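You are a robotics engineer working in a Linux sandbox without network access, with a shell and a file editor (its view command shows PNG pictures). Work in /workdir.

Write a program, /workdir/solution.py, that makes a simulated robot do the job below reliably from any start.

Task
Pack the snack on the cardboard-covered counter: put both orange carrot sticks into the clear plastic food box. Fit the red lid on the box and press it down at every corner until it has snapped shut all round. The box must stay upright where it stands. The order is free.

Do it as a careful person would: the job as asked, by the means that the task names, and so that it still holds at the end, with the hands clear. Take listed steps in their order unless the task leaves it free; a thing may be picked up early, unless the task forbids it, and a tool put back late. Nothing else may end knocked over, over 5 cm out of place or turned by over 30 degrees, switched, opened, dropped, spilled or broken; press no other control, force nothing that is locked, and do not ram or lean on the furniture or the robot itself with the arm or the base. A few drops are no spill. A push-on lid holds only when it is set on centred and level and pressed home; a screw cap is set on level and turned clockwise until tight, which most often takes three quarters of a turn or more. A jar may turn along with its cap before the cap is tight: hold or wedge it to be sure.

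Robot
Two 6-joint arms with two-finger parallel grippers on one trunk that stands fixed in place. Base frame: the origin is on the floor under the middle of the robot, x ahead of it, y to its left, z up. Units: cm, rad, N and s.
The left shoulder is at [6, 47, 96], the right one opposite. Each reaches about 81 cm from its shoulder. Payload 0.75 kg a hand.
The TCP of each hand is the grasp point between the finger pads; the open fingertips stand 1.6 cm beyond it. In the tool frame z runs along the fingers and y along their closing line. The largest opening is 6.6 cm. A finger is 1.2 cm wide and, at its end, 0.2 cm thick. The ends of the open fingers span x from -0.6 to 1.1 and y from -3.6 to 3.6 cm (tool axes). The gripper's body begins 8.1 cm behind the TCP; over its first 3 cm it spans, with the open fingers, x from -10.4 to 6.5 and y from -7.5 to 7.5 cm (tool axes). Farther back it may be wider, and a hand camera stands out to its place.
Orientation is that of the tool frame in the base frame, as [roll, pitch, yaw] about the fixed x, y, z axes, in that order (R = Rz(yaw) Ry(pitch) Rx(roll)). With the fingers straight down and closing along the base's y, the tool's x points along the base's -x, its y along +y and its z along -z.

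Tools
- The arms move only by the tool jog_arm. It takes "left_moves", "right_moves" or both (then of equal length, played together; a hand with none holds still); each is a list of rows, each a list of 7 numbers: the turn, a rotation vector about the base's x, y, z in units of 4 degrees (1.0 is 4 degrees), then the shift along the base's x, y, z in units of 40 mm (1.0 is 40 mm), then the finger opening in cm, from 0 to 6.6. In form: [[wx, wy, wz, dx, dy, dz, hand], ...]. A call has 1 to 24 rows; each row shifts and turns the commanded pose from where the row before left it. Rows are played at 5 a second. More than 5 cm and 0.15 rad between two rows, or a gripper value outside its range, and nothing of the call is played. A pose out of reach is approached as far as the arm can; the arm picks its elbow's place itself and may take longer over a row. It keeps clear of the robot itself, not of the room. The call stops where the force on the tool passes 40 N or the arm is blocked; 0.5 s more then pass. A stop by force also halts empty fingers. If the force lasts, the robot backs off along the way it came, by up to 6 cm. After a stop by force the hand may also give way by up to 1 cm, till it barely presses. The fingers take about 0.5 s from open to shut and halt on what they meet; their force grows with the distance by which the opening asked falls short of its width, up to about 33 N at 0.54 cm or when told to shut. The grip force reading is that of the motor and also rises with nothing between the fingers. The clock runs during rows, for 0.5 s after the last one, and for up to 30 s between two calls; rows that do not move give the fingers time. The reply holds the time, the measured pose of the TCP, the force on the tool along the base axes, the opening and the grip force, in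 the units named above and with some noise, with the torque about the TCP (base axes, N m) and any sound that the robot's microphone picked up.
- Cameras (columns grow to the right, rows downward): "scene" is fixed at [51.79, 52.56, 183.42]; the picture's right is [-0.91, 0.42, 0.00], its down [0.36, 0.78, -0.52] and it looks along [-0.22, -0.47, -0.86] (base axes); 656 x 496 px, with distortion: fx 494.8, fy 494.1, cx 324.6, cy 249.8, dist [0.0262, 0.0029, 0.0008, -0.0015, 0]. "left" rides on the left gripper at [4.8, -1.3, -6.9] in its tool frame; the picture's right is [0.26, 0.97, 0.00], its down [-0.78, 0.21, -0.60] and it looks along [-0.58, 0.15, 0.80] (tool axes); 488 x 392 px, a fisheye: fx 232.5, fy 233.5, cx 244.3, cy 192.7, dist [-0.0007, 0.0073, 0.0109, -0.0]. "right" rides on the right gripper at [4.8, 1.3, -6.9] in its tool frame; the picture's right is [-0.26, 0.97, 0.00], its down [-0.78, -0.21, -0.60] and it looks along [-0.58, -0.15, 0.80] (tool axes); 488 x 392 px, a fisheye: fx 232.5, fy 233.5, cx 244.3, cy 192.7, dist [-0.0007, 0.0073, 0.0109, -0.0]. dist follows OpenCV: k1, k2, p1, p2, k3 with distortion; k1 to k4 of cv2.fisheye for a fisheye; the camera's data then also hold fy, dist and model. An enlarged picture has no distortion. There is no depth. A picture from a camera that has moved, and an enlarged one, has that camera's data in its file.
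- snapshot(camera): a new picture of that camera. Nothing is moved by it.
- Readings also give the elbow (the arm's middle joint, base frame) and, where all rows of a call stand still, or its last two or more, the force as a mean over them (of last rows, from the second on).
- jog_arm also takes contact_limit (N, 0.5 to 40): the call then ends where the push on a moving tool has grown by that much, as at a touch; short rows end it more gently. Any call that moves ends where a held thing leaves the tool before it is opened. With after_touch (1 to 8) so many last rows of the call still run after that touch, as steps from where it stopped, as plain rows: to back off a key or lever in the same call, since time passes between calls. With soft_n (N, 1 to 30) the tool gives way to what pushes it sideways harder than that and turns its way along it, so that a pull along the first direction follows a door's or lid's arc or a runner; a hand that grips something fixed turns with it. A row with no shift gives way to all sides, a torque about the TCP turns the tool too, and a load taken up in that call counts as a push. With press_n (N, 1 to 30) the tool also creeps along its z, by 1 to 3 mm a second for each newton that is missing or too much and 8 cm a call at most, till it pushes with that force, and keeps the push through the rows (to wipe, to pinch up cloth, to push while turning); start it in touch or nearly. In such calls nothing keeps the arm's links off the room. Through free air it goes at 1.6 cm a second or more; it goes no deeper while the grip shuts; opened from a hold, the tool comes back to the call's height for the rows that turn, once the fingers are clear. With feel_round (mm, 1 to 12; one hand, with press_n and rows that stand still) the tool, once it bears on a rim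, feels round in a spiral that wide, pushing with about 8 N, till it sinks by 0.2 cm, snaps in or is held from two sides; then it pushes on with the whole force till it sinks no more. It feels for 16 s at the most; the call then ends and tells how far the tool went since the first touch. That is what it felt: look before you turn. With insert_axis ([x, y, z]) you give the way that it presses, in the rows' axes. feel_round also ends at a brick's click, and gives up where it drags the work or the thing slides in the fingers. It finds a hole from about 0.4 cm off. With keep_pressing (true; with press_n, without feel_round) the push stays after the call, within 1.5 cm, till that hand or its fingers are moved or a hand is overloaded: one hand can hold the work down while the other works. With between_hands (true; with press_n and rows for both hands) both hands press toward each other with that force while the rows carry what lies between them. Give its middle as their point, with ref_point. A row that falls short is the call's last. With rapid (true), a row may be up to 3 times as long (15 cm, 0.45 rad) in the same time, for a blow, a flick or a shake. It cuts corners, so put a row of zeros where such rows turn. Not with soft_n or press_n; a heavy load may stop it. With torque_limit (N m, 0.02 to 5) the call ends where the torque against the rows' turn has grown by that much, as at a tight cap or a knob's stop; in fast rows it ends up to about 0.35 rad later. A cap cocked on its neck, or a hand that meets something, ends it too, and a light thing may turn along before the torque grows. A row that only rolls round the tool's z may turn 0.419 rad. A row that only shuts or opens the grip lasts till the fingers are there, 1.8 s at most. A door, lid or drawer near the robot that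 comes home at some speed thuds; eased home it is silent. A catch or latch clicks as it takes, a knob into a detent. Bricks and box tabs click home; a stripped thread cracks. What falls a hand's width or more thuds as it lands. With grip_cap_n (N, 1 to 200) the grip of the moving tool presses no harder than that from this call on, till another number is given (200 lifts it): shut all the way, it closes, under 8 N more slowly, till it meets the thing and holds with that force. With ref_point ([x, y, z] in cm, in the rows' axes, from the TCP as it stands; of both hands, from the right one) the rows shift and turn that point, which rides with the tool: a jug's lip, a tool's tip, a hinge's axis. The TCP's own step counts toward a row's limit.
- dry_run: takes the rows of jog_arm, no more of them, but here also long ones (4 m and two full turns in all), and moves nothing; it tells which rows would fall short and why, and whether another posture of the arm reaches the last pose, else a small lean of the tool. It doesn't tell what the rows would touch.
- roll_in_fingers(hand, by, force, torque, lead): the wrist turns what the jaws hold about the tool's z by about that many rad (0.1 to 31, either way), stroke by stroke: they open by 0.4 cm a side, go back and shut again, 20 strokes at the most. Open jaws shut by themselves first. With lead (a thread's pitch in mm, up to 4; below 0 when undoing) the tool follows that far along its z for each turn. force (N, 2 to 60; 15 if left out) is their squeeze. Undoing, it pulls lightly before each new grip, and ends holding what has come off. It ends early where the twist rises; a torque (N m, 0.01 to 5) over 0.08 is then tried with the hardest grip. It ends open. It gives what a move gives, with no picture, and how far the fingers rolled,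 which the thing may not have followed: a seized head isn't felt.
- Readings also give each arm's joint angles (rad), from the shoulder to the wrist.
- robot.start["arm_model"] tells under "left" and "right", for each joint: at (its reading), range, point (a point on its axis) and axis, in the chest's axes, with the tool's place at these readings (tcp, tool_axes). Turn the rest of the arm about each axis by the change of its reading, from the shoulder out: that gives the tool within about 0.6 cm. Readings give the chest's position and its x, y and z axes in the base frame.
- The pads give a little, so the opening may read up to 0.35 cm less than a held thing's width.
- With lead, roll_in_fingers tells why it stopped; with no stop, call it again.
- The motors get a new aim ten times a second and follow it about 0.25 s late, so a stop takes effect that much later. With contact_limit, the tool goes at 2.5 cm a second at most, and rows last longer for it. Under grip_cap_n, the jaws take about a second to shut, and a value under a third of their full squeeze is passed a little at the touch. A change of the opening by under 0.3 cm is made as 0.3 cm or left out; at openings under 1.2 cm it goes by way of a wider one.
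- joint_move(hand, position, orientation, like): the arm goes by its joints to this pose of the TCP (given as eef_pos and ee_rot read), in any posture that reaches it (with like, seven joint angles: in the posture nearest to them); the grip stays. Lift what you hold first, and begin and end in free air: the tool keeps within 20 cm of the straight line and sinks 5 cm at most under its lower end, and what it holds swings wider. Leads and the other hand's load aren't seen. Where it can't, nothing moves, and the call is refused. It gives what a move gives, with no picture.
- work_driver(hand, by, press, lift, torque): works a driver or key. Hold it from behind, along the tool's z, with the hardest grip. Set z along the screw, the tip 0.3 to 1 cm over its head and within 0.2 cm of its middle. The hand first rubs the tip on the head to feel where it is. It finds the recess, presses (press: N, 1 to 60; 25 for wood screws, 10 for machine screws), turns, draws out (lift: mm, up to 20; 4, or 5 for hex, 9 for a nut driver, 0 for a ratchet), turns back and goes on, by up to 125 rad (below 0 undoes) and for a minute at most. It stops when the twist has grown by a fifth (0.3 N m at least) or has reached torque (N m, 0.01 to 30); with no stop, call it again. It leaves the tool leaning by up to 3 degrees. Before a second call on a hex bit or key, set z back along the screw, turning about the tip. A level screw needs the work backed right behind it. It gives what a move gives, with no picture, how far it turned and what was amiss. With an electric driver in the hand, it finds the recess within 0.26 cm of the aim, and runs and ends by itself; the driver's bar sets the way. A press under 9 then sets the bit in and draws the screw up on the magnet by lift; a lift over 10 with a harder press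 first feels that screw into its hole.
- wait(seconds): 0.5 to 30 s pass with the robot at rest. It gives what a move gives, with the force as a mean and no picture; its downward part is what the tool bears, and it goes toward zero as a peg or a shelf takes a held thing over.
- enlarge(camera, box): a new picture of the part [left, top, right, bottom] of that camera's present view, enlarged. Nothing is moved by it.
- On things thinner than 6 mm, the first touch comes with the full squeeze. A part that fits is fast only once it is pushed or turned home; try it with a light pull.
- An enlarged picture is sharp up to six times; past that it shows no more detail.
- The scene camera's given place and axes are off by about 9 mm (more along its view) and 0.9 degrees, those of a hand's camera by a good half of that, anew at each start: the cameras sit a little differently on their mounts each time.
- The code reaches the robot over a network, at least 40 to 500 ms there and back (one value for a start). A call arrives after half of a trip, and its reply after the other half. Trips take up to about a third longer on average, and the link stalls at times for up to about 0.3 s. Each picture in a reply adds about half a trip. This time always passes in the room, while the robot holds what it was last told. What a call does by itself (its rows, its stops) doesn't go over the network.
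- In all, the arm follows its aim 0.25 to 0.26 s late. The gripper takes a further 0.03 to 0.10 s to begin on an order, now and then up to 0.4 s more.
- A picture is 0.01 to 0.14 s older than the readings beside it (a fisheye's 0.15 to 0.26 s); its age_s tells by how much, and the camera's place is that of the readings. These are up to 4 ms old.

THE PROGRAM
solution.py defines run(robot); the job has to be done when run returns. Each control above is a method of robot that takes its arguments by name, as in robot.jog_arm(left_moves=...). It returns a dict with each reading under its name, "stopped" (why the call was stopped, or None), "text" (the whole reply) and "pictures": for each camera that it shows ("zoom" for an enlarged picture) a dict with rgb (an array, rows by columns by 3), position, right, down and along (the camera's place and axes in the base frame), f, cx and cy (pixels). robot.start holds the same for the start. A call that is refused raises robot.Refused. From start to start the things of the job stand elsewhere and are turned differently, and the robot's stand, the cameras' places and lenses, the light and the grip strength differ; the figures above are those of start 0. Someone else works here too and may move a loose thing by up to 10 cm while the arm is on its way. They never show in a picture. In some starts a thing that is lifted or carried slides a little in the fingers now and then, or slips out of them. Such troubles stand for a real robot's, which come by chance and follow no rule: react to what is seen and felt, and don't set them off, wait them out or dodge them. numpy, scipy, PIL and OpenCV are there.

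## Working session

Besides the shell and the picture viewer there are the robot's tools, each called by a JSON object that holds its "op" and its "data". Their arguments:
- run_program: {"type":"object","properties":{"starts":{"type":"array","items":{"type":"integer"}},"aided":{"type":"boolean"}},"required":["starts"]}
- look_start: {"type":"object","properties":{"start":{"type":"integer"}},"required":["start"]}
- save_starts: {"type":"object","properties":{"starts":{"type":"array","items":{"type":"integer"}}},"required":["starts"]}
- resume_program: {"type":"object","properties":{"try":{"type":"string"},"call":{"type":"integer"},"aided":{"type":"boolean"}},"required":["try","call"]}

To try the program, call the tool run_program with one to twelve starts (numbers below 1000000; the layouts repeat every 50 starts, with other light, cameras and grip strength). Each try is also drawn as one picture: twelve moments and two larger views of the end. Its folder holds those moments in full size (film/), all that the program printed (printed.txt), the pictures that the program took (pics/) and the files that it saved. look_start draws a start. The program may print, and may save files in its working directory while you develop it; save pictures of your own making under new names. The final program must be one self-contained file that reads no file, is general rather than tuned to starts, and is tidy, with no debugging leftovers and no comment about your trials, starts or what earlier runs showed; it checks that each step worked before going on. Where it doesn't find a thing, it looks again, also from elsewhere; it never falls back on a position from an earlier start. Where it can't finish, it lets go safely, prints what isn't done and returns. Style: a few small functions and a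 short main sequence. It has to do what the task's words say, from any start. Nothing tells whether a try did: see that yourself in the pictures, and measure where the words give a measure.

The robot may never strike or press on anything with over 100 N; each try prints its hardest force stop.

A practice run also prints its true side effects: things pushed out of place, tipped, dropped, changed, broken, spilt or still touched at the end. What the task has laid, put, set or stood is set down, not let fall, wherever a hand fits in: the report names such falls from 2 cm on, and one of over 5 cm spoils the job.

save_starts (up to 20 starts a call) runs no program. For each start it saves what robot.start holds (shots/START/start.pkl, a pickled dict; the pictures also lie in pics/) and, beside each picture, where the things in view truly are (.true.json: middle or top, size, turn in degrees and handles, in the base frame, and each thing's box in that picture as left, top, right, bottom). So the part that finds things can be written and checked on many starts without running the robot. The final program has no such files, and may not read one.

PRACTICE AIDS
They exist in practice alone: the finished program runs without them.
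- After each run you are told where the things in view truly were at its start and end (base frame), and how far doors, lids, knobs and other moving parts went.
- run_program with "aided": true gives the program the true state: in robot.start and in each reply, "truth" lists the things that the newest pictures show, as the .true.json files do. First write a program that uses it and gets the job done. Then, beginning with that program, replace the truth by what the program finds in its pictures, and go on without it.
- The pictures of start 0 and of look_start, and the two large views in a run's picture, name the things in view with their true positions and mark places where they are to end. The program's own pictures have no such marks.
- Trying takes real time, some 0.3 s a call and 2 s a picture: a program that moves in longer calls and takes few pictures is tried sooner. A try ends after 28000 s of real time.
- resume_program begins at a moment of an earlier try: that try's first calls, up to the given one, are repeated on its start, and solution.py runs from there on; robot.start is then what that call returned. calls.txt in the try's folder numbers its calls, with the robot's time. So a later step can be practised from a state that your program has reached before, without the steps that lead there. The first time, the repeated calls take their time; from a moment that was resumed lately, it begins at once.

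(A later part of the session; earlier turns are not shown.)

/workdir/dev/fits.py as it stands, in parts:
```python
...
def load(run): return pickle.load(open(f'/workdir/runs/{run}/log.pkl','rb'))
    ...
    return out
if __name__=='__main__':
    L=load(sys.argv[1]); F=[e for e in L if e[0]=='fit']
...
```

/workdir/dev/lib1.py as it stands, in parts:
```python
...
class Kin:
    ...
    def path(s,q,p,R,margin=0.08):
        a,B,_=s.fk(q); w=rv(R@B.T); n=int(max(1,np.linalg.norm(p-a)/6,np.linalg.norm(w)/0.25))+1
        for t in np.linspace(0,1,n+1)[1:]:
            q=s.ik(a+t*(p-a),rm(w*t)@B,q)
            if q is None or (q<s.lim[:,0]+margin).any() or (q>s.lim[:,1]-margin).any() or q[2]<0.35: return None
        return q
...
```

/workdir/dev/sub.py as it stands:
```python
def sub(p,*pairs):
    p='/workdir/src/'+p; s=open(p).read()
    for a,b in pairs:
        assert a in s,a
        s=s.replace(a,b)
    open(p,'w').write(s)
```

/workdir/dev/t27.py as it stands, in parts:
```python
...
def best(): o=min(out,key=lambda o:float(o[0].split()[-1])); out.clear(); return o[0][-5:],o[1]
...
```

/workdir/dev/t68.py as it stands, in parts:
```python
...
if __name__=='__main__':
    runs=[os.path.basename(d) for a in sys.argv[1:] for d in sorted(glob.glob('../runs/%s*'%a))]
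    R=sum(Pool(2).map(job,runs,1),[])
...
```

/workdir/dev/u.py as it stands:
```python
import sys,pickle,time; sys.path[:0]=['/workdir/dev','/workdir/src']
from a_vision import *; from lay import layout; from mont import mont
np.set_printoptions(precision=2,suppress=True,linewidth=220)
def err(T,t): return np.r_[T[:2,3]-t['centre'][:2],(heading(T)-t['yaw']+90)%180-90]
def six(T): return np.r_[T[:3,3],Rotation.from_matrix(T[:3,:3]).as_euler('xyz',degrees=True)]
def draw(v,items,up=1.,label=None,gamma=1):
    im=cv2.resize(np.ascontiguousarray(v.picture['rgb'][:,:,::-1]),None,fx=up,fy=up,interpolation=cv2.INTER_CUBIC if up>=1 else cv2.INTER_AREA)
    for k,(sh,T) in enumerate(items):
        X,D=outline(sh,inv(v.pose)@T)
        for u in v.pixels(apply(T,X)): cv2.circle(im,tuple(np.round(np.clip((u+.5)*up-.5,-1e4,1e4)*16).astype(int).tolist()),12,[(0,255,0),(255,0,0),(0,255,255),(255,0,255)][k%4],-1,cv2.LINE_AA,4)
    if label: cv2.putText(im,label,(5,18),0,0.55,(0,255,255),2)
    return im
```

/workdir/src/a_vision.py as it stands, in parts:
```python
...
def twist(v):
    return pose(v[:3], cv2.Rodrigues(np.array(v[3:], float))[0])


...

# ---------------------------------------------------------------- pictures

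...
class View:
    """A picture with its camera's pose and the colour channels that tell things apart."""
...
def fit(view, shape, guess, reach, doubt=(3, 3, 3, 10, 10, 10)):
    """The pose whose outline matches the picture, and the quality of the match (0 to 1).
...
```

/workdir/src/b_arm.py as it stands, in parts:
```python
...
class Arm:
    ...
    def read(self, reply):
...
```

View /workdir/v/a.png

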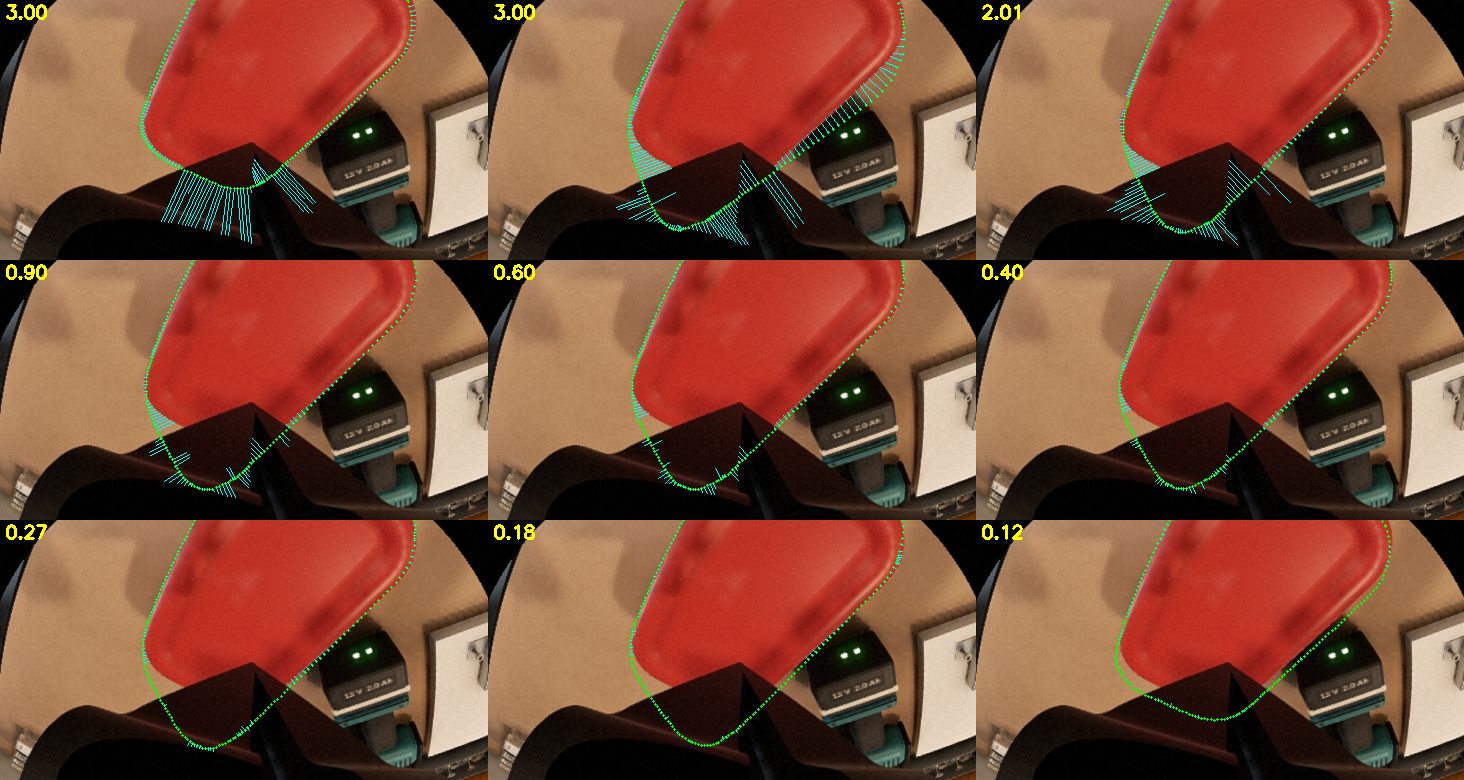

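```bash
cd /workdir/dev; cat > t72.py <<'E'
from fits import *
import glob,os,types
from multiprocessing import Pool
cv2.setNumThreads(1)
SRC=open('../src/a_vision.py').read()
def variant(*subs):
    s=SRC
    for a,b in subs: assert a in s,a; s=s.replace(a,b)
    m=types.ModuleType('v'); exec(s,m.__dict__); return m
exec(open(sys.argv[1]).read())
M={k:variant(*s) for k,s in VAR.items()}
def job(run):
    L=load(run); out=[]; F=[e for e in L if e[0]=='fit']; rng=np.random.default_rng(1)
    for i,e in enumerate(F):
        k=e[2]
        if e[1]=='dark' or k['reach']==1.2 and tuple(k['doubt'])==(2,2,2,6,6,6): continue
        if e[1]=='red' and k['reach'] in (0.8,0.6) and i%3: continue
        d=np.array(k['doubt'],float); sp=np.r_[np.minimum(d[:3],k['reach']/3),np.radians(np.minimum(d[3:]/1.5,2*k['reach']))]
        gs=[k['guess']]+[k['guess']@twist(rng.normal(size=6)*sp) for _ in range(2)]
        res={}
        for name,m in M.items():
            v=m.View(k['pictures'][0]); v.pose=k['poses'][0].copy(); sh={'red':m.LID,'pale':m.BOX,'orange':m.CARROT}[e[1]]
            res[name]=[m.fit(v,sh,g,k['reach'],k['doubt']) for g in gs]
        out.append((run,i,(e[1],k['reach'],str(k['pictures'][0].get('model'))),res))
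    return out
if __name__=='__main__':
    runs=[os.path.basename(d) for a in sys.argv[2:] for d in sorted(glob.glob('../runs/%s*'%a))]
    R=sum(Pool(2).map(job,runs,1),[]); pickle.dump(R,open('/tmp/t72.pkl','wb'))
    for k in sorted({r[2] for r in R}):
        S=[r[3] for r in R if r[2]==k]; s='%-26s %3d'%(k,len(S))
        for name in M:
            q=np.array([[x[1] for x in r[name]] for r in S]); best=np.array([max(x[1] for n in r for x in r[n]) for r in S])[:,None]
            s+=' | %s %d/%d q%.2f'%(name,(q[:,0]<.8*best[:,0]).sum(),(q[:,1:]<.8*best).sum(),np.median(q))
        print(s)
E
cat > v1.py <<'E'
def sig(c): return ('/ shape.blur ** 2','/ max(shape.blur, %g * tolerance) ** 2'%c)
def off(c): return ('2 * (r - g)) - 8)','2 * (r - g)) - %g)'%c)
VAR=dict(now=[],s5=[sig(.5)],s1=[sig(1)],s2=[sig(2)],s1o=[sig(1),off(18)])
E
export OMP_NUM_THREADS=1 OPENBLAS_NUM_THREADS=1; time python3 t72.py v1.py 042 029 037
```

```text
('orange', 0.6, 'fisheye')  41 | now 0/0 q0.81 | s5 0/0 q0.81 | s1 0/0 q0.81 | s2 0/0 q0.81 | s1o 0/0 q0.81
('orange', 2, 'fisheye')    35 | now 0/0 q0.92 | s5 0/0 q0.92 | s1 0/0 q0.92 | s2 0/0 q0.92 | s1o 0/0 q0.92
('orange', 3, 'fisheye')    48 | now 0/0 q0.90 | s5 0/0 q0.89 | s1 0/0 q0.90 | s2 0/5 q0.89 | s1o 0/0 q0.90
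('pale', 0.6, 'None')       27 | now 0/0 q0.74 | s5 0/0 q0.74 | s1 0/0 q0.74 | s2 0/0 q0.74 | s1o 0/0 q0.74
('pale', 0.75, 'fisheye')   35 | now 1/0 q0.67 | s5 1/0 q0.67 | s1 1/0 q0.67 | s2 1/1 q0.67 | s1o 1/0 q0.67
('pale', 0.8, 'None')       41 | now 0/0 q0.88 | s5 0/0 q0.88 | s1 1/0 q0.88 | s2 1/0 q0.88 | s1o 0/0 q0.89
('red', 0.6, 'fisheye')     32 | now 0/1 q0.81 | s5 0/1 q0.81 | s1 0/1 q0.81 | s2 0/1 q0.81 | s1o 0/0 q0.82
('red', 0.8, 'None')        46 | now 0/0 q0.90 | s5 0/0 q0.90 | s1 0/0 q0.90 | s2 0/0 q0.90 | s1o 0/0 q0.92
('red', 1.2, 'None')        38 | now 0/0 q0.95 | s5 0/0 q0.95 | s1 0/0 q0.96 | s2 0/0 q0.95 | s1o 0/0 q0.96
('red', 2.5, 'None')        27 | now 0/1 q0.88 | s5 0/1 q0.88 | s1 0/1 q0.88 | s2 0/0 q0.88 | s1o 0/0 q0.91
('red', 3, 'fisheye')      136 | now 7/14 q0.77 | s5 1/1 q0.77 | s1 0/0 q0.77 | s2 0/0 q0.77 | s1o 0/0 q0.78
real	4m9.280s
user	8m5.885s
sys	0m2.543s
```

```bash
cd /workdir; cat > /tmp/e.py <<'E'
import sys; sys.path.insert(0,'dev')
from sub import sub
sub('a_vision.py',('/ shape.blur ** 2','/ max(shape.blur, tolerance) ** 2'),('2 * (r - g)) - 8)','2 * (r - g)) - 18)'))
E
python3 /tmp/e.py; grep -E "gripped|held|laid|opened|close carrot|^!|>>" runs/042_start106/out.txt | cut -c1-190 | head -42; echo; grep -B12 -A3 "left arm was stopped" runs/042_start116/out.txt | cut -c1-190
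```

```text
! sticks seen 0.00 0 22.2
  close carrot stick [26.94 29.29 93.74  0.26  0.04 84.57] 0.68 [(27.0, 29.1, 92.0, 86.0, 0), (31.9, 39.5, 92.0, 66.0, 0)]
  close carrot stick [26.93 29.46 93.67  0.28 -0.08 84.58] 0.63 [(27.0, 29.1, 92.0, 86.0, 0), (31.9, 39.5, 92.0, 66.0, 0)]
  gripped 0.0 94.46 [(27.0, 29.1, 92.0, 86.0, 0), (31.9, 39.5, 92.0, 66.0, 0)]
! the carrot stick is not held properly 33 62.2
! sticks seen 0.00 0 82.5
  close carrot stick [31.86 39.08 92.54 -0.27 -0.03 65.28] 0.60 [(27.0, 29.1, 92.0, 86.0, 0), (31.9, 39.5, 92.0, 66.0, 0)]
  close carrot stick [31.79 39.16 92.59 -0.29 -0.03 64.8 ] 0.70 [(27.0, 29.1, 92.0, 86.0, 0), (31.9, 39.5, 92.0, 66.0, 0)]
  gripped 1.08 93.42 [(27.0, 29.1, 92.0, 86.0, 0), (32.1, 39.4, 92.1, 67.0, 0)]
  held [ 0.17  0.1  -0.12  0.51  2.54  1.1 ] 0.92 1.08 [(27.0, 29.1, 92.0, 86.0, 0), (29.4, 7.5, 111.3, -74.0, 1)]
  laid 1.08 True [(27.0, 29.1, 92.0, 86.0, 0), (40.7, 7.5, 92.4, -76.0, 1)] [(41.2, 7.4, 94.5, 105.0, 0)]
  opened [(27.0, 29.1, 92.0, 86.0, 0), (40.7, 7.4, 92.4, -76.0, 0)] [(41.2, 7.4, 94.5, 105.0, 0)]
! sticks seen 1.01 1 164.8
  close carrot stick [26.89 29.55 94.27  0.18 -0.3  84.15] 0.69 [(27.0, 29.1, 92.0, 86.0, 0), (40.7, 7.4, 92.4, -76.0, 0)]
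  close carrot stick [26.96 29.72 94.2   0.21 -0.44 84.15] 0.69 [(27.0, 29.1, 92.0, 86.0, 0), (40.7, 7.4, 92.4, -76.0, 0)]
  gripped 0.0 95.08 [(27.0, 29.1, 92.0, 86.0, 0), (40.7, 7.4, 92.4, -76.0, 0)]
! the carrot stick is not held properly 108 196.2
! sticks seen 1.03 1 214.7
  close carrot stick [26.99 29.52 94.46  0.19 -0.32 84.28] 0.71 [(27.0, 29.1, 92.0, 86.0, 0), (40.7, 7.4, 92.4, -76.0, 0)]
  close carrot stick [26.99 29.36 94.51  0.23 -0.35 84.14] 0.65 [(27.0, 29.1, 92.0, 86.0, 0), (40.7, 7.4, 92.4, -76.0, 0)]
  gripped 0.0 95.42 [(27.0, 29.1, 92.0, 86.0, 0), (40.7, 7.4, 92.4, -76.0, 0)]
! the carrot stick is not held properly 133 240.7
! sticks seen 1.03 1 259.1
  close carrot stick [26.94 28.64 92.37  0.11  0.07 84.68] 0.64 [(27.0, 29.1, 92.0, 86.0, 0), (40.7, 7.4, 92.4, -76.0, 0)]
  close carrot stick [26.95 28.73 92.44  0.13  0.12 84.83] 0.63 [(27.0, 29.1, 92.0, 86.0, 0), (40.7, 7.4, 92.4, -76.0, 0)]
  gripped 1.08 93.16 [(27.1, 29.1, 92.0, 86.0, 0), (40.7, 7.4, 92.4, -76.0, 0)]
  held [ 0.02 -0.09 -0.03 -0.38 -1.21  1.03] 0.93 1.08 [(29.3, 7.6, 111.3, 105.0, 4), (40.7, 7.4, 92.4, -76.0, 0)]
  laid 1.08 True [(41.1, 7.6, 93.5, 104.0, 0), (40.7, 7.4, 92.4, -76.0, 0)] [(41.2, 7.4, 94.5, 105.0, 0)]
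  opened [(41.1, 7.6, 93.5, 104.0, 0), (40.7, 7.4, 92.4, -76.0, 0)] [(41.2, 7.4, 94.5, 105.0, 0)]
! sticks seen 1.69 2 316.6
  gripped 1.92 95.0 [(31.2, -17.0, 93.4, -90.0, 1)]
! the lid has caught on the box 240 416.1
  gripped 1.92 94.93 [(31.6, -15.3, 93.4, -75.0, 2)]
! the lid is no longer where it was 315 543.4
! the lid is no longer where it was 326 561.8
! the lid is no longer where it was 335 577.6
! the lid is no longer where it was 345 594.6
! the lid is no longer where it was 353 608.9
! the lid is no longer where it was 361 623.3
! the lid is no longer where it was 369 638.0
! Not done: the carrot sticks are in the box, but the lid is not shut.
! end 370 642.1

  stick plan 2.4 [ 2.33  1.    8.42 -0.4  -1.09  0.19  1.27 -3.01 15.2 ] -0.0077969824571055835
  close carrot stick [ 41.6    5.23  92.06   0.     0.19 109.74] 0.69 [(41.3, 4.7, 92.0, -65.0, 0), (32.7, -9.3, 92.4, -167.0, 0)]
  close carrot stick [ 41.68   5.23  92.07  -0.03   0.25 109.53] 0.73 [(41.3, 4.7, 92.0, -65.0, 0), (32.7, -9.3, 92.4, -167.0, 0)]
  gripped 1.08 93.02 [(41.4, 4.7, 92.1, -66.0, 1), (32.7, -9.3, 92.4, -167.0, 0)]
    sight box [33.18 -6.92 97.31  0.33 -0.39  8.99] m 0.91
  held [ 0.31 -0.    0.01  0.33 -4.15 -1.49] 0.96 1.08 [(28.4, 4.0, 109.1, 13.0, 16), (32.7, -9.3, 92.4, -167.0, 0)]
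  stick plan 28.5 [  0.    -0.    -0.    -7.58  -1.41   2.23  -6.51  18.82 -27.73] -0.11375086143792434
  stick plan 3.4 [-0.    0.    0.   -0.31 -0.59  0.5   2.53 -1.55 13.35] -0.025069251178037932
  close box [32.79 -7.16 97.2  -0.   -0.15  9.42] 0.44 [(32.9, -7.5, 94.5, -166.0, 0)]
  laid 1.08 False [(31.9, -8.6, 93.5, 16.0, 16), (32.7, -9.8, 92.4, -165.0, 0)] [(32.7, -7.4, 94.5, -165.0, 0)]
  opened [(31.6, -8.6, 93.1, 16.0, 38), (32.4, -10.0, 92.6, -169.0, 1)] [(32.3, -7.4, 94.6, -167.0, 1)]
   >> 103 215.2 ['stopped in row 2 (left hand): the force on the tool passed its limit at 40 N (the readings are from after the stop); the commanded pose is now the measured one']
! the left arm was stopped: stopped in row 2 (left hand): the force on the tool passed its limit at 40 N (the readings are from after the stop); the commanded pose is now the measured one
find box [30.46 -4.8  98.3   0.    0.   12.49] right 105 219.5
    sight box [32.59 -7.64 97.36 -0.57  0.48 12.71] m 0.99
  found [32.69 -7.46 97.41  0.    0.   12.71] [(32.2, -7.3, 94.5, -167.0, 0)] skew [0.1 1.5 0. ]
```

```bash
cd /workdir && cat build.sh && wc -l src/*.py && cat src/a_vision.py
```

```text
cd /workdir; cat src/a_vision.py src/b_arm.py src/c_task.py src/z_spy.py > solution.py; python3 -c "import solution"
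  307 src/a_vision.py
  293 src/b_arm.py
  367 src/c_task.py
   53 src/z_spy.py
 1020 total
"""Pack two carrot sticks into the clear box, set the red lid on it and press it shut.

Poses are 4x4 matrices in the base frame (cm). A thing's frame lies in the middle of its
top, x along its length. Things are found by templates and measured by fitting outlines.
"""
from collections import namedtuple
from itertools import product

import cv2
import numpy as np
from numpy.linalg import inv, norm
from scipy.optimize import least_squares
from scipy.spatial.transform import Rotation

COUNTER = 91.5  # height of the counter
RIM = COUNTER + 6.1  # top of the box
SEATED = 0.8  # top of the lid above the rim when it sits on the box
TIP = 1.57  # fingertips beyond the TCP
OPEN = 6.6
CELL = 0.2  # grid of the plan views


class Trouble(Exception):
    """A step that did not work."""


# ---------------------------------------------------------------- geometry

def pose(position=(0, 0, 0), rotation=np.eye(3)):
    T = np.eye(4)
    T[:3, :3], T[:3, 3] = rotation, position
    return T


def shift(x=0, y=0, z=0):
    return pose((x, y, z))


def turn(axes, degrees):
    return pose(rotation=Rotation.from_euler(axes, degrees, degrees=True).as_matrix())


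def twist(v):
    return pose(v[:3], cv2.Rodrigues(np.array(v[3:], float))[0])


def apply(T, points):
    return points @ T[:3, :3].T + T[:3, 3]


def difference(A, B):
    """Shift and rotation vector that lead from pose A to pose B, in base axes."""
    return np.r_[B[:3, 3] - A[:3, 3], cv2.Rodrigues(B[:3, :3] @ A[:3, :3].T)[0].ravel()]


def moved(T, v):
    """Pose T shifted and turned about its own origin by v, given in base axes."""
    return pose(T[:3, 3] + v[:3], twist(v)[:3, :3] @ T[:3, :3])


def raised(T, height):
    return shift(z=height) @ T


def apart(A, B):
    """Distance between two poses, seen from above."""
    return norm(A[:2, 3] - B[:2, 3])


def heading(T):
    return np.degrees(np.arctan2(T[1, 0], T[0, 0]))


def slope(T):
    return np.degrees(np.arccos(min(1, abs(T[2, 2]))))


def level(T):
    return shift(*T[:3, 3]) @ turn('z', heading(T))


def outside(points, half_length, half_width, radius):
    """Signed distance from a rounded rectangle, seen from above."""
    q = np.abs(points[..., :2]) - [half_length - radius, half_width - radius]
    return norm(np.maximum(q, 0), axis=-1) + np.minimum(q.max(-1), 0) - radius


def ring(half_length, half_width, radius, z):
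    a = np.linspace(0, np.pi / 2, 6)
    corner = np.c_[half_length + radius * (np.cos(a) - 1), half_width + radius * (np.sin(a) - 1), 0 * a + z]
    return np.vstack([corner * [x, y, 1] for x in (1, -1) for y in (1, -1)])


def block(xs, ys, zs):
    return np.array(list(product(xs, ys, zs)), float)


# parts: convex point sets; colour: the picture channel that is high inside; blur: how far off
# its edge may be seen; size: half length, half width and corner radius; tops: heights to try
Shape = namedtuple('Shape', 'name parts colour contrast blur size tops')
FLAP = block((8.3, 8.52), (-2.48, 2.48), (-0.66, -2.75))
FINGER = np.vstack([block((0, 0.98), (3.28, 3.33), [TIP]), block((-0.6, 1.68), (3.28, 4.4), [-1.5])])
CAP = np.vstack([ring(8.5 - d, 4.89 - d, 2.98 - d, z) for d, z in ((0.52, 0), (0.21, -0.11), (0, -0.35), (0, -1.8))])
FLANGE = np.vstack([ring(8.1, 4.47, 2.5, 0), ring(8.1, 4.47, 2.5, -0.35)])
TUB = np.vstack([ring(7.72, 4.09, 2.12, -0.35), ring(7.19, 3.56, 2.12, -5.65), ring(6.89, 3.26, 1.82, -6.1)])
STICK = np.vstack([ring(5 - d, 0.585 - d, 0.3 - d, -0.55 + z * s)
                   for d, z in ((0.29, 0.54), (0.09, 0.45), (0, 0.24)) for s in (1, -1)])
LID = Shape('lid', [CAP, FLAP, FLAP * [-1, 1, 1]], 'red', 0.6, 0.1, (8.5, 4.89, 2.98), [COUNTER + 2.7, RIM + SEATED])
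BOX = Shape('box', [FLANGE, TUB], 'pale', 0.06, 0.1, (8.1, 4.47, 2.5), RIM + np.array([0, 1, -1, 2, -2]))
CARROT = Shape('carrot stick', [STICK], 'orange', 0.3, 0.35, (5, 0.7, 0.2), [COUNTER + 1.1])
FINGERS = Shape('fingers', [FINGER, FINGER * [1, -1, 1]], 'dark', 0.3, 0.1, None, None)


# ---------------------------------------------------------------- pictures

def balanced(r, g, b):
    """The channels of a picture without the colour cast that shows on the cardboard."""
    cardboard = (r > 80) & (b > 0.5 * r) & (b < 0.88 * r) & (np.abs(2 * g - r - b) < 0.14 * r)
    return r, *(c * usual / np.percentile(np.append((c / r)[cardboard], usual), 40) for c, usual in ((g, 0.84), (b, 0.7)))


class View:
    """A picture with its camera's pose and the colour channels that tell things apart."""

    def __init__(self, picture, correction=np.eye(4)):
        self.picture, self.correction = picture, correction
        axes = np.c_[picture['right'], picture['down'], picture['along']]
        self.pose = correction @ pose(picture['position'], Rotation.from_matrix(axes).as_matrix())
        self.rgb = cv2.GaussianBlur(picture['rgb'].astype(np.float32), (0, 0), 0.8)
        r, g, b = balanced(*self.rgb.transpose(2, 0, 1) + 8)
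        self.colour = dict(pale=b / r, dark=1 - np.tanh((r / 110) ** 2),
                           red=np.tanh((np.minimum(r - 3 * g + 2 * b, 2 * (r - g)) - 18) / r / 0.3),
                           orange=np.clip(np.minimum(0.56 * r - b, 2 * (g - b) - 0.15 * r) / r / 0.2, 0, 1))
        opaque = (self.colour['red'] > 0.3) | (self.colour['orange'] > 0.3) | (r < 60)
        self.colour['pale'][cv2.dilate(np.uint8(opaque), np.ones((5, 5))) > 0] = np.nan

    def pixels(self, points):
        x, y, z = apply(inv(self.pose), points).T
        p, k = self.picture, self.picture.get('dist', np.zeros(5))
        if p.get('model') == 'fisheye':
            t = np.arctan2(np.hypot(x, y), z)
            m = t * np.polyval([*k[3::-1], 1], t * t) / (np.hypot(x, y) + 1e-9)
        else:
            z = np.maximum(z, 1e-3)
            m = np.polyval([k[1], k[0], 1], (x * x + y * y) / (z * z)) / z
        return np.c_[p['cx'] + p['f'] * x * m, p['cy'] + p.get('fy', p['f']) * y * m]

    def scale(self, point):
        """Pixels per cm at that point."""
        return self.picture['f'] / norm(point - self.pose[:3, 3])

    def plan(self, colour, centre, half):
        """A channel laid onto the level plane through centre, and the places of its cells."""
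        xs, ys = (c + np.arange(-h, h, CELL) for c, h in zip(centre, half))
        grid = np.stack(np.broadcast_arrays(xs[None], ys[:, None], centre[2]), -1)
        image = cv2.GaussianBlur(self.colour[colour], (0, 0), 0.4 * CELL * self.scale(centre))
        return sample(image, self.pixels(grid.reshape(-1, 3)).reshape(len(ys), -1, 2)), grid


def sample(image, pixels):
    u, v = np.moveaxis(pixels, -1, 0).astype(np.float32)
    return cv2.remap(image, u, v, cv2.INTER_LINEAR, borderValue=(np.nan,) * 3)


def directions(image, floor):
    """Directions of an image's slopes, with and without sign; slopes under floor fade out."""
    dy, dx = np.nan_to_num(np.gradient(image))
    dx, dy = (dx, dy) / np.sqrt(dx * dx + dy * dy + floor * floor)
    return [dx, dy, dx * dx - dy * dy, 2 * dx * dy]


def search(view, shape, centre, half):
    """The best (pose, score) matches of a level shape's border, with its top within half of centre."""
    below, band = {'pale': (0.15, 0.25), 'red': (0.8, 1.5), 'orange': (0.5, 0.7)}[shape.colour]
    n, headings = 52, np.arange(0, 180, 4)
    image, grid = view.plan(shape.colour, np.subtract(centre, [0, 0, below]), np.add(half, n * CELL))
    layers = directions(image, 0.004) if shape is BOX else [np.nan_to_num(image)]
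    cells = CELL * block(range(-n, n + 1), range(-n, n + 1), [0])[:, [1, 0, 2]]
    scores = []
    for angle in headings:
        d = outside(apply(turn('z', -angle), cells), *shape.size).reshape(2 * n + 1, -1)
        inner, outer = (d < 0) & (d > -band), (d > 0) & (d < band)
        if shape is BOX:
            kernels = [k * (inner | outer) / (inner | outer).sum() / 2 for k in directions(-d, 1e-6)]
        else:
            kernels = [inner / inner.sum() - outer / outer.sum()]
        scores.append(sum(cv2.filter2D(a, -1, k) for a, k in zip(layers, kernels))[n:-n, n:-n])
    scores, grid, found = np.array(scores), grid[n:-n, n:-n], []
    for _ in range(4 if shape is CARROT or max(half) > 20 else 2):
        k, j, i = np.unravel_index(scores.argmax(), scores.shape)
        T = shift(*grid[j, i, :2], centre[2]) @ turn('z', headings[k])
        found.append((T, scores[k, j, i]))
        scores[:, outside(apply(inv(T), grid), *((5.5, 1.1, 1) if shape is CARROT else [max(half) / 15] * 3)) < 0] = -1
    return found


def outline(shape, T, whole_flange=False):
    """Points and directions on the silhouette, in the shape's frame; T is its pose in the camera."""
    def flat(points):
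        p = apply(T, points)
        return np.float32(1000 * p[:, :2] / np.maximum(p[:, 2:], 0.5))

    hulls = [part[cv2.convexHull(flat(part), returnPoints=False)[:, 0]] for part in shape.parts]
    points, ways = [], []
    for i, hull in enumerate(hulls):
        sides = np.roll(hull, -1, 0) - hull
        ends = np.r_[0, np.cumsum(norm(sides, axis=1))]
        along = np.arange(0, ends[-1], 0.25)
        k = np.searchsorted(ends, along, 'right') - 1
        d = sides[k] / np.diff(ends)[k, None]
        p = hull[k] + d * (along - ends[k])[:, None]
        covers = [flat(h) for h in hulls[:i] + ([] if whole_flange else hulls[i + 1:])]
        seen = [all(cv2.pointPolygonTest(c, uv, False) < 0 for c in covers) for uv in flat(p).tolist()]
        points.append(p[seen])
        ways.append(d[seen])
    return np.vstack(points), np.vstack(ways)


def edges(view, shape, T, reach):
    """For each outline point: the picture's edge within reach (cm), its normal, its weight, and if it is in view."""
    points, ways = outline(shape, inv(view.pose) @ T, shape is BOX and reach < 0.25)
    at = view.pixels(apply(T, points))
    tangent = view.pixels(apply(T, points + 0.01 * ways)) - at
    tangent /= norm(tangent, axis=1, keepdims=True) + 1e-12
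    normal = tangent[:, ::-1] * [1, -1]
    scale = view.scale(T[:3, 3])
    span = int(max(2, reach * scale))
    offsets = np.arange(-span - 3, span + 4)

    def across(image):
        return np.mean([sample(image, (at + a * tangent)[:, None] + offsets[:, None] * normal[:, None])
                        for a in (-1.5, 0, 1.5)], 0)

    colour = across(view.colour[shape.colour])
    drop = np.nan_to_num(colour[:, 1:-5] - colour[:, 5:-1]) / shape.contrast
    if shape.colour == 'pale':
        steep = np.nan_to_num(colour[:, 1:-3] - colour[:, 3:-1])
    else:
        rgb = across(view.rgb)
        steep = np.nan_to_num(norm(rgb[:, 1:-3] - rgb[:, 3:-1], axis=2))
        inside, beyond = np.nan_to_num(colour[:, :-6]), np.nan_to_num(colour[:, 6:])
        drop = np.minimum(drop, 1.3) * np.clip(0.4 + 3 * inside, 0, 1) * np.clip(1 - 1.5 * beyond, 0, 1)
    a, b, c = steep[:, :-2], steep[:, 1:-1], steep[:, 2:]
    weight = np.minimum(drop, 1) * ((drop > 0.15) & (b >= a) & (b > c) & (b > 0))
    merit = weight * np.abs(b) ** 0.15 * np.exp(-0.5 * (offsets[3:-3] / span) ** 2)
    best = np.arange(len(at)), merit.argmax(1)
    offset = (offsets[3:-3] + 0.5 * (a - c) / np.minimum(a - 2 * b + c, -1e-9))[best] * (weight[best] > 0)
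    return points, at + normal * offset[:, None], normal / scale, weight[best], ~np.isnan(colour).any(1)


def agreement(view, shape, T, beyond=(0, 0)):
    """How much of the outline (or of its part beyond that x and y) lies on edges in the picture, 0 to 1."""
    points, at, normal, weight, in_view = edges(view, shape, T, 1.2 * shape.blur)
    near = np.abs(((view.pixels(apply(T, points)) - at) * normal).sum(1)) < shape.blur
    part = (np.abs(points[:, :2]) >= beyond).all(1)
    return np.sum(weight * near * part) / np.sqrt(part.sum() * max(np.sum(in_view * part), 0.4 * part.sum()) + 1)


def descend(view, shape, rough, guess, reach, doubt):
    """Fit an outline from coarse to fine, at first with the rough shape."""
    def misfit(T):
        return ((view.pixels(apply(T, points)) - at) * normal).sum(1)

    T, stiffness = guess, 1 / np.r_[doubt[:3], np.radians(doubt[3:])] ** 2
    for span in np.geomspace(reach, 1.2 * shape.blur, 9)[np.r_[0, 0, 0:9]]:
        points, at, normal, weight, _ = edges(view, shape if span < 0.25 else rough, T, span)
        for tolerance in np.maximum(shape.blur / 2, span * 0.7 ** np.arange(1, 5)):
            r = misfit(T)
            J = np.array([misfit(T @ twist(d)) - r for d in 1e-4 * np.eye(6)]) / 1e-4
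            W = J * weight / (1 + (r / tolerance) ** 2) / max(shape.blur, tolerance) ** 2
            pull = W @ r + stiffness * difference(np.eye(4), inv(guess) @ T)
            T = T @ twist(-np.linalg.solve(W @ J.T + np.diag(stiffness), pull))
    return T, agreement(view, shape, T)


def fit(view, shape, guess, reach, doubt=(3, 3, 3, 10, 10, 10)):
    """The pose whose outline matches the picture, and the quality of the match (0 to 1).

    reach: how far off the guess's outline may be (cm); doubt: its spread (cm, degrees).
    The box is clear and shows several outlines, so its flange is also tried by itself.
    """
    starts = [BOX, BOX._replace(parts=[FLANGE])] if shape is BOX else [shape]
    return max((descend(view, shape, rough, guess, reach, doubt) for rough in starts), key=lambda result: result[1])


def rate(view, shape, guess, score):
    """The fitted pose of a template match, and its merit (0 to 1)."""
    T, quality = fit(view, shape, guess, 1.2, (2, 2, 2, 6, 6, 6))
    if shape is BOX:  # its round corners tell it from pale slabs
        quality, score = min(quality, 2 * agreement(view, shape, T, (6.25, 2.6))), 1.6 * score
    if shape is LID:  # its flaps tell which way up it is
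        quality = (quality + agreement(view, shape, T, (8, 0))) / 2
    return T, quality * min(1, 1.25 * score) / (1 + (slope(T) / (45 if shape is LID else 20)) ** 2)


def sightings(view, shape, middle, half):
    """The likely (pose, merit) of a shape within half of middle, the best first."""
    wide, found, distinct = max(half) > 20, [], []
    ways_up = [np.eye(4), shift(z=-2.7) @ turn('x', 180)] if shape is LID and not wide else [np.eye(4)]
    for top in shape.tops[:2 if wide else None]:
        matches = search(view, shape, np.r_[middle, top], half)
        found += [rate(view, shape, guess @ way, score) for guess, score in matches if score > 0.2 for way in ways_up]
    for T, merit in sorted(found, key=lambda entry: -entry[1]):
        if all(apart(T, other) > 3 for other, _ in distinct):
            distinct.append((T, merit))
            if half[0] < 20: print('    sight', shape.name, six(T), 'm %.2f' % merit)
    return distinct
```

```bash
cd /workdir && cat src/b_arm.py
```

```text
# ---------------------------------------------------------------- arms

DOWN = turn('y', 180)
JOINTS = [0, 1, 3, 4, 5, 6]  # the reading of the third joint is a placeholder
LEVER = np.array([1, 1, 1, 8, 8, 8])  # weighs turns against shifts
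BODY = np.vstack([block((-3.5, 3.5), np.linspace(-7.5, 7.5, 9), [-8.1]),  # of the gripper, with its cameras
                  block((4, 6.3), (-2.3, 2.3), (-6.3, -8.2)), block((-10.4, -6.5), (-2.5, 2.5), [-8.1])])
HAND = np.vstack([BODY, *(block((-0.38 * s, 1 + 0.26 * s), (-1.2 - 0.32 * s, 1.2 + 0.32 * s), [TIP - s])
                          for s in np.linspace(0, 6.5, 14))])


class Arm:
    """One arm: its kinematics, its moves and the camera on its hand."""

    def __init__(self, robot, side):
        self.robot, self.side = robot, side
        model, chest = robot.start['arm_model'][side], [0, 0, robot.start['chest position'][2]]
        self.zero, self.limits, axes, points = (np.array(model[k])[JOINTS] for k in ('at', 'range', 'axis', 'point'))
        self.axes, self.points = axes / norm(axes, axis=1, keepdims=True), points + chest
        self.home = pose(np.add(model['tcp'], chest), Rotation.from_matrix(np.transpose(model['tool_axes'])).as_matrix())
        self.limits[[2, 4], 0] = 0.6, 0.05  # keeps elbow and wrist bent
        self.shoulder = self.points[1]
        self.slack = np.array([0.002, 0.012, 0.006, 0.003, 0.003, 0.003])  # by how much each joint trails
        self.way = np.zeros(6)  # in which direction each joint last moved
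        self.skew = np.eye(3)  # turns the hand as read into the hand as its camera finds it
        self.grip, self.width, self.snapped = OPEN, 0, False
        self.hull, self.source = HAND, None  # the hand with what it holds, and the tool's pose to put that back
        self.read(robot.start)
        self.mount, self.mount_quality = np.eye(4), 0
        self.calibrate(robot.start['pictures'][side])

    def read(self, reply):
        position, angles = reply[self.side + '_eef_pos'], reply[self.side + '_ee_rot']
        self.reading = pose(position, Rotation.from_euler('xyz', angles).as_matrix())
        self.joints = np.array(reply[self.side + '_joint angles'])[JOINTS]
        self.opening = reply[self.side + '_opening']
        self.resting = reply[self.side + '_force'][2] > 14  # more than the joints' friction explains
        self.snapped |= 'heard: snap' in reply['text']
        return reply

    def skewed(self, T):
        return pose(T[:3, 3], self.skew @ T[:3, :3])

    @property
    def pose(self):
        return self.skewed(self.reading)

    def forward(self, joints):
        """The tool's pose and its Jacobian."""
        T, axes, points = np.eye(4), [], []
        for axis, point, angle in zip(self.axes, self.points, joints - self.zero):
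            axes.append(T[:3, :3] @ axis)
            points.append(apply(T, point))
            R = cv2.Rodrigues(axis * angle)[0]
            T = T @ pose(point - R @ point, R)
        T = T @ self.home
        return T, np.c_[np.cross(axes, T[:3, 3] - points), axes].T

    def solve(self, goal, joints, margin):
        """The joint angles next to the given ones that come nearest to goal, and the miss."""
        goal = pose(goal[:3, 3], self.skew.T @ goal[:3, :3])
        low, high = (self.limits + [margin, -margin]).T
        for _ in range(40):
            T, J = self.forward(joints)
            error, J = difference(T, goal) * LEVER, J * LEVER[:, None]
            for _ in range(2):  # the second time without the joints that run into a limit
                step = np.linalg.solve(J.T @ J + 0.1 * np.eye(6), J.T @ error)
                J = J * ~((joints <= low) & (step < 0) | (joints >= high) & (step > 0))
            joints = np.clip(joints + step / max(1, 4 * np.abs(step).max()), low, high)
            if norm(step) < 1e-4:
                break
        return joints, norm(error)

    def posture(self, goal, margin=0.15):
        """The usual joint angles for goal, and the miss."""
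        found = []
        for roll in (0, 2, -2):
            found.append(self.solve(goal, np.array([self.zero[0], 0, 1.3, 0, 1.3, roll]), margin))
            if found[-1][1] < 0.1:
                break
        return min(found, key=lambda entry: entry[1])

    def trace(self, joints, poses, stride, margin=0.05):
        """Joint angles and miss at each point of the straight ways from pose to pose."""
        path = [self.solve(poses[0], joints, -0.5)]
        for start, goal in zip(poses, poses[1:]):
            route = difference(start, goal)
            count = int(max(norm(route[:3]), 25 * norm(route[3:])) / stride) + 1
            for k in range(1, count + 1):
                path.append(self.solve(moved(start, route * k / count), path[-1][0], margin))
        return zip(*path)

    def follows(self, poses):
        """Whether the tool can go straight from pose to pose."""
        joints, miss = self.posture(poses[0])
        return miss < 0.1 and max(list(self.trace(joints, poses, 4, 0.15))[1]) < 0.3

    def distance(self, T):
        return norm(T[:2, 3] - self.shoulder[:2])

    def stretch(self, goal):
        """Distance from the shoulder to the wrist at that pose."""
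        return norm((goal @ shift(z=-20))[:3, 3] - self.shoulder)

    def play(self, steps, **options):
        """Play steps (shift, turn) of the commanded pose, split to fit the limits of a row."""
        rows = []
        for step in steps:
            count = int(max(norm(step[:3]) / 4.8, norm(step[3:]) / 0.145)) + 1
            rows += [[*np.degrees(step[3:]) / 4 / count, *step[:3] / 4 / count, self.grip]] * count
        for i in range(0, len(rows), 24):
            moves = {self.side + '_moves': np.array(rows[i:i + 24]).tolist()}
            stopped = self.read(self.robot.jog_arm(**moves, **options))['stopped']
            if stopped:
                self.way = np.zeros(6)
                raise Trouble(f'the {self.side} arm was stopped: {stopped}')

    def go(self, *goals, stride=3.0, **options):
        """Move straight through goals, leading each joint by its slack; how far each falls short."""
        path, _ = self.trace(self.joints, [self.pose, *goals], stride)
        aims = [path[0] + self.way * self.slack]
        for here, there in zip(path, path[1:]):
            self.way = np.where(np.abs(there - here) > 4e-4, np.sign(there - here), self.way)
            aims += [q + self.way * self.slack for q in ([here, there] if len(aims) == 1 else [there])]
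        aims = [self.forward(q)[0] for q in aims]
        self.play([difference(a, b) for a, b in zip(aims, aims[1:])], **options)
        return (path[-1] - self.solve(self.pose, self.joints, -0.5)[0]) * self.way

    def settle(self, goal, within=0.1, stride=1.2, corrections=3):
        """Go to goal and correct until the readings show it, learning the joints' slack."""
        self.go(goal, stride=stride)
        for _ in range(corrections):
            if self.resting or norm(difference(self.pose, goal) * [1, 1, 1, 10, 10, 10]) < within:
                break
            self.slack = np.clip(self.slack + 0.4 * self.go(goal), 0.001, 0.024)

    def lifted(self, T):
        """The tool's pose, raised if need be until the hand and what it holds are above the things."""
        return raised(T, max(0, RIM + 3.5 - apply(T, self.hull)[:, 2].min()))

    def travel(self, goal, grip=None):
        """Rise above the things, cross over (by the joints if a straight way fails) and come down on goal."""
        if self.lifted(self.pose)[2, 3] > self.pose[2, 3] + 0.5:
            self.go(self.lifted(self.pose))
        self.grip = self.grip if grip is None else grip
        route, last = [self.lifted(goal)], self.posture(self.lifted(goal), 0.05)[0]
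        path, misses = self.trace(self.joints, [self.pose, *route], 4)
        if max(misses) > 1.5 or np.abs(path[-1] - last).max() > 0.3:
            steps = np.linspace(path[0], last, int(np.abs(last - path[0]).max() / 0.11) + 2)
            route = [self.lifted(self.skewed(self.forward(q)[0])) for q in steps[1:]]
        self.go(*route, goal, stride=4)

    def fingers(self, opening):
        self.grip = opening
        self.play([np.zeros(6)] * 3)

    def park(self):
        rest = shift(20, self.shoulder[1], 114) @ turn('y', -15) @ DOWN
        if apart(self.pose, rest) > 4:
            self.travel(rest, OPEN)

    def leaning(self, target, lean, bearing=None):
        """The tool at target, pointing down and away from the shoulder (or along bearing)."""
        x, y, _ = target - self.shoulder
        bearing = np.degrees(np.arctan2(y, x)) if bearing is None else bearing
        return shift(*target) @ turn('ZY', (bearing, -lean)) @ DOWN

    def tipped(self, T, offset):
        """T, tipped outward about its origin until the arm is long enough for T @ offset."""
        axis = np.cross(T[:3, 3] - self.shoulder, [0, 0, 1])
        poses = [moved(T, np.r_[0, 0, 0, angle * axis / norm(axis)]) for angle in np.arange(0, 1.2, 0.04)]
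        return next((T for T in poses if self.stretch(T @ offset) < 57.8), poses[-1])

    def face(self, T, distance, grip=None):
        """Go to where the camera sees T's origin past the fingers, with the tool turned much like T."""
        side = np.sign(self.shoulder[1])
        back = pose(-np.array([4.8, -1.3 * side, -6.9]) - distance * np.array([-0.36, 0.1 * side, 0.93]))
        self.travel(self.tipped(T, back) @ back, grip)

    def calibrate(self, picture):
        """Find how the camera sits on the hand from the open fingers in its picture."""
        tool, quality = fit(View(picture), FINGERS, self.reading, 1.2, (0.5, 0.5, 0.7, 0.4, 0.4, 0.4))
        if quality >= self.mount_quality:
            self.mount, self.mount_quality = inv(tool) @ self.reading, quality

    def look(self):
        self.read(self.robot.wait(seconds=0.5))
        picture = self.robot.snapshot(camera=self.side)['pictures'][self.side]
        if self.mount_quality < 0.5 and self.opening > OPEN - 0.1:
            self.calibrate(picture)
        return View(picture, self.pose @ self.mount @ inv(self.reading))

    def locate(self, shape, guess, wanted=lambda T: True):
        """Find a thing around guess. Box and lid stand level on the counter, so they show how the hand is skewed."""
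        for T, merit in sightings(self.look(), shape, guess[:2, 3], (13, 13)):
            if merit > (0.45 if shape is BOX else 0.35) and wanted(T):
                break
        else:
            raise Trouble(f'the {self.side} camera does not find the {shape.name}')
        T = T if T[:2, 0] @ guess[:2, 0] > 0 else T @ turn('z', 180)
        if shape is CARROT:
            return level(T)
        in_hand, skew = inv(self.pose) @ T, level(T)[:3, :3] @ T[:3, :3].T @ self.skew
        if skew[2, 2] > np.cos(np.radians(13)) and (shape is BOX or T[2, 3] < RIM - 1.5):
            self.skew = skew
        elif shape is BOX:
            raise Trouble('the box does not seem to stand level')
        return self.pose @ in_hand

    def examine(self, shape, guess, wanted=lambda T: True):
        """Look at a thing from close by, and again if it was not in the middle of the picture."""
        for _ in range(3):
            self.face(self.leaning(guess[:3, 3], -10), 25, OPEN)
            before, guess = guess, self.locate(shape, guess, wanted)
            if apart(before, guess) < 5:
                break
        return guess

    def close_in(self, shape, T, tools, doubt=(1, 1, 1, 3, 3, 3)):
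        """Go through tool poses given in a thing's frame, measuring the thing anew at each but the last."""
        reach, least = (0.75, 0.3) if shape is BOX else (3, 0.4)
        for tool in tools[:-1]:
            self.settle(T @ tool, within=0.3, stride=2)
            T, quality = fit(self.look(), shape, T, reach, doubt)
            print('  close', shape.name, six(T), '%.2f' % quality, tshort(shape.name))
            if quality < least:
                raise Trouble(f'the {shape.name} is no longer where it was')
            reach, doubt = 0.6, np.multiply(doubt, 0.45)
        self.settle(T @ tools[-1])
        return T

    def approach(self, shape, T, hold, gaps):
        """Bring the opened fingers to a thing along their own direction."""
        self.travel(T @ hold @ shift(z=-gaps[0]), 3.2)
        self.close_in(shape, T, [hold @ shift(z=-gap) for gap in gaps], (1, 1, 0.5, 2, 2, 3) if shape is CARROT else (1, 1, 1, 3, 3, 3))

    def press(self, force, rub=None):
        """Sink straight down until the hand, or what it holds, bears with that force; then rub along a shift."""
        before, options = self.joints, dict(press_n=force, insert_axis=[0, 0, -1])
        self.play([np.zeros(6)] * 12, **options)
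        self.way = np.where(np.abs(self.joints - before) > 0.004, np.sign(self.joints - before), self.way)
        if rub is not None:
            self.go(shift(*rub) @ self.pose, stride=0.15, **options)

    def take(self, shape, hold, width):
        """Grip the thing between the fingers, where it has that width, and lift it."""
        self.hull = np.vstack([HAND, apply(inv(hold), np.vstack(shape.parts))])
        self.source, self.width = self.pose, width
        self.fingers(0)
        print('  gripped', self.opening, self.pose[2, 3], tshort(shape.name))
        self.go(raised(self.pose, 4), stride=1.5)
        self.check_grip(shape)

    def check_grip(self, shape):
        if abs(self.opening - self.width) > 0.25:
            raise Trouble(f'the {shape.name} is not held properly')

    def let_go(self, opening):
        self.hull, self.source = HAND, None
        self.fingers(opening)

    def release(self, opening):
        """Open the fingers and draw them back without lifting what lies between them."""
        self.let_go(opening)
        self.go(raised(self.pose @ shift(z=-2), -0.4), self.pose @ shift(z=-5), stride=1)

    def put_back(self):
        """Set down what the hand holds where it came from."""
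        if apart(self.pose, self.source) > 1.5:
            self.travel(raised(self.source, 1.5))
        self.settle(raised(self.source, 1.5))
        self.press(4)
        self.release(3.6)

    def watch(self, box):
        """Aim the camera at the box from the side; a function that takes enlarged pictures in the box's frame."""
        self.face(self.leaning(box[:3, 3], 27, -85 * np.sign(self.shoulder[1])), 31, OPEN)
        box = self.locate(BOX, box)
        view = self.look()
        corners = view.pixels(apply(box, block((-10.5, 10.5), (-6.5, 6.5), (-6, 6))))
        frame = np.clip([corners.min(0), corners.max(0)], 0, view.rgb.shape[1::-1]).astype(int).ravel().tolist()

        def zoom(origin):
            picture = self.robot.enlarge(camera=self.side, box=frame)['pictures']['zoom']
            return View(picture, inv(origin) @ view.correction)

        box, quality = fit(zoom(np.eye(4)), BOX, box, 0.8)
        print('  watch', six(box), '%.2f' % quality)
        if quality < 0.5:
            raise Trouble(f'the {self.side} camera does not see the box clearly')
        return lambda: zoom(box)
```

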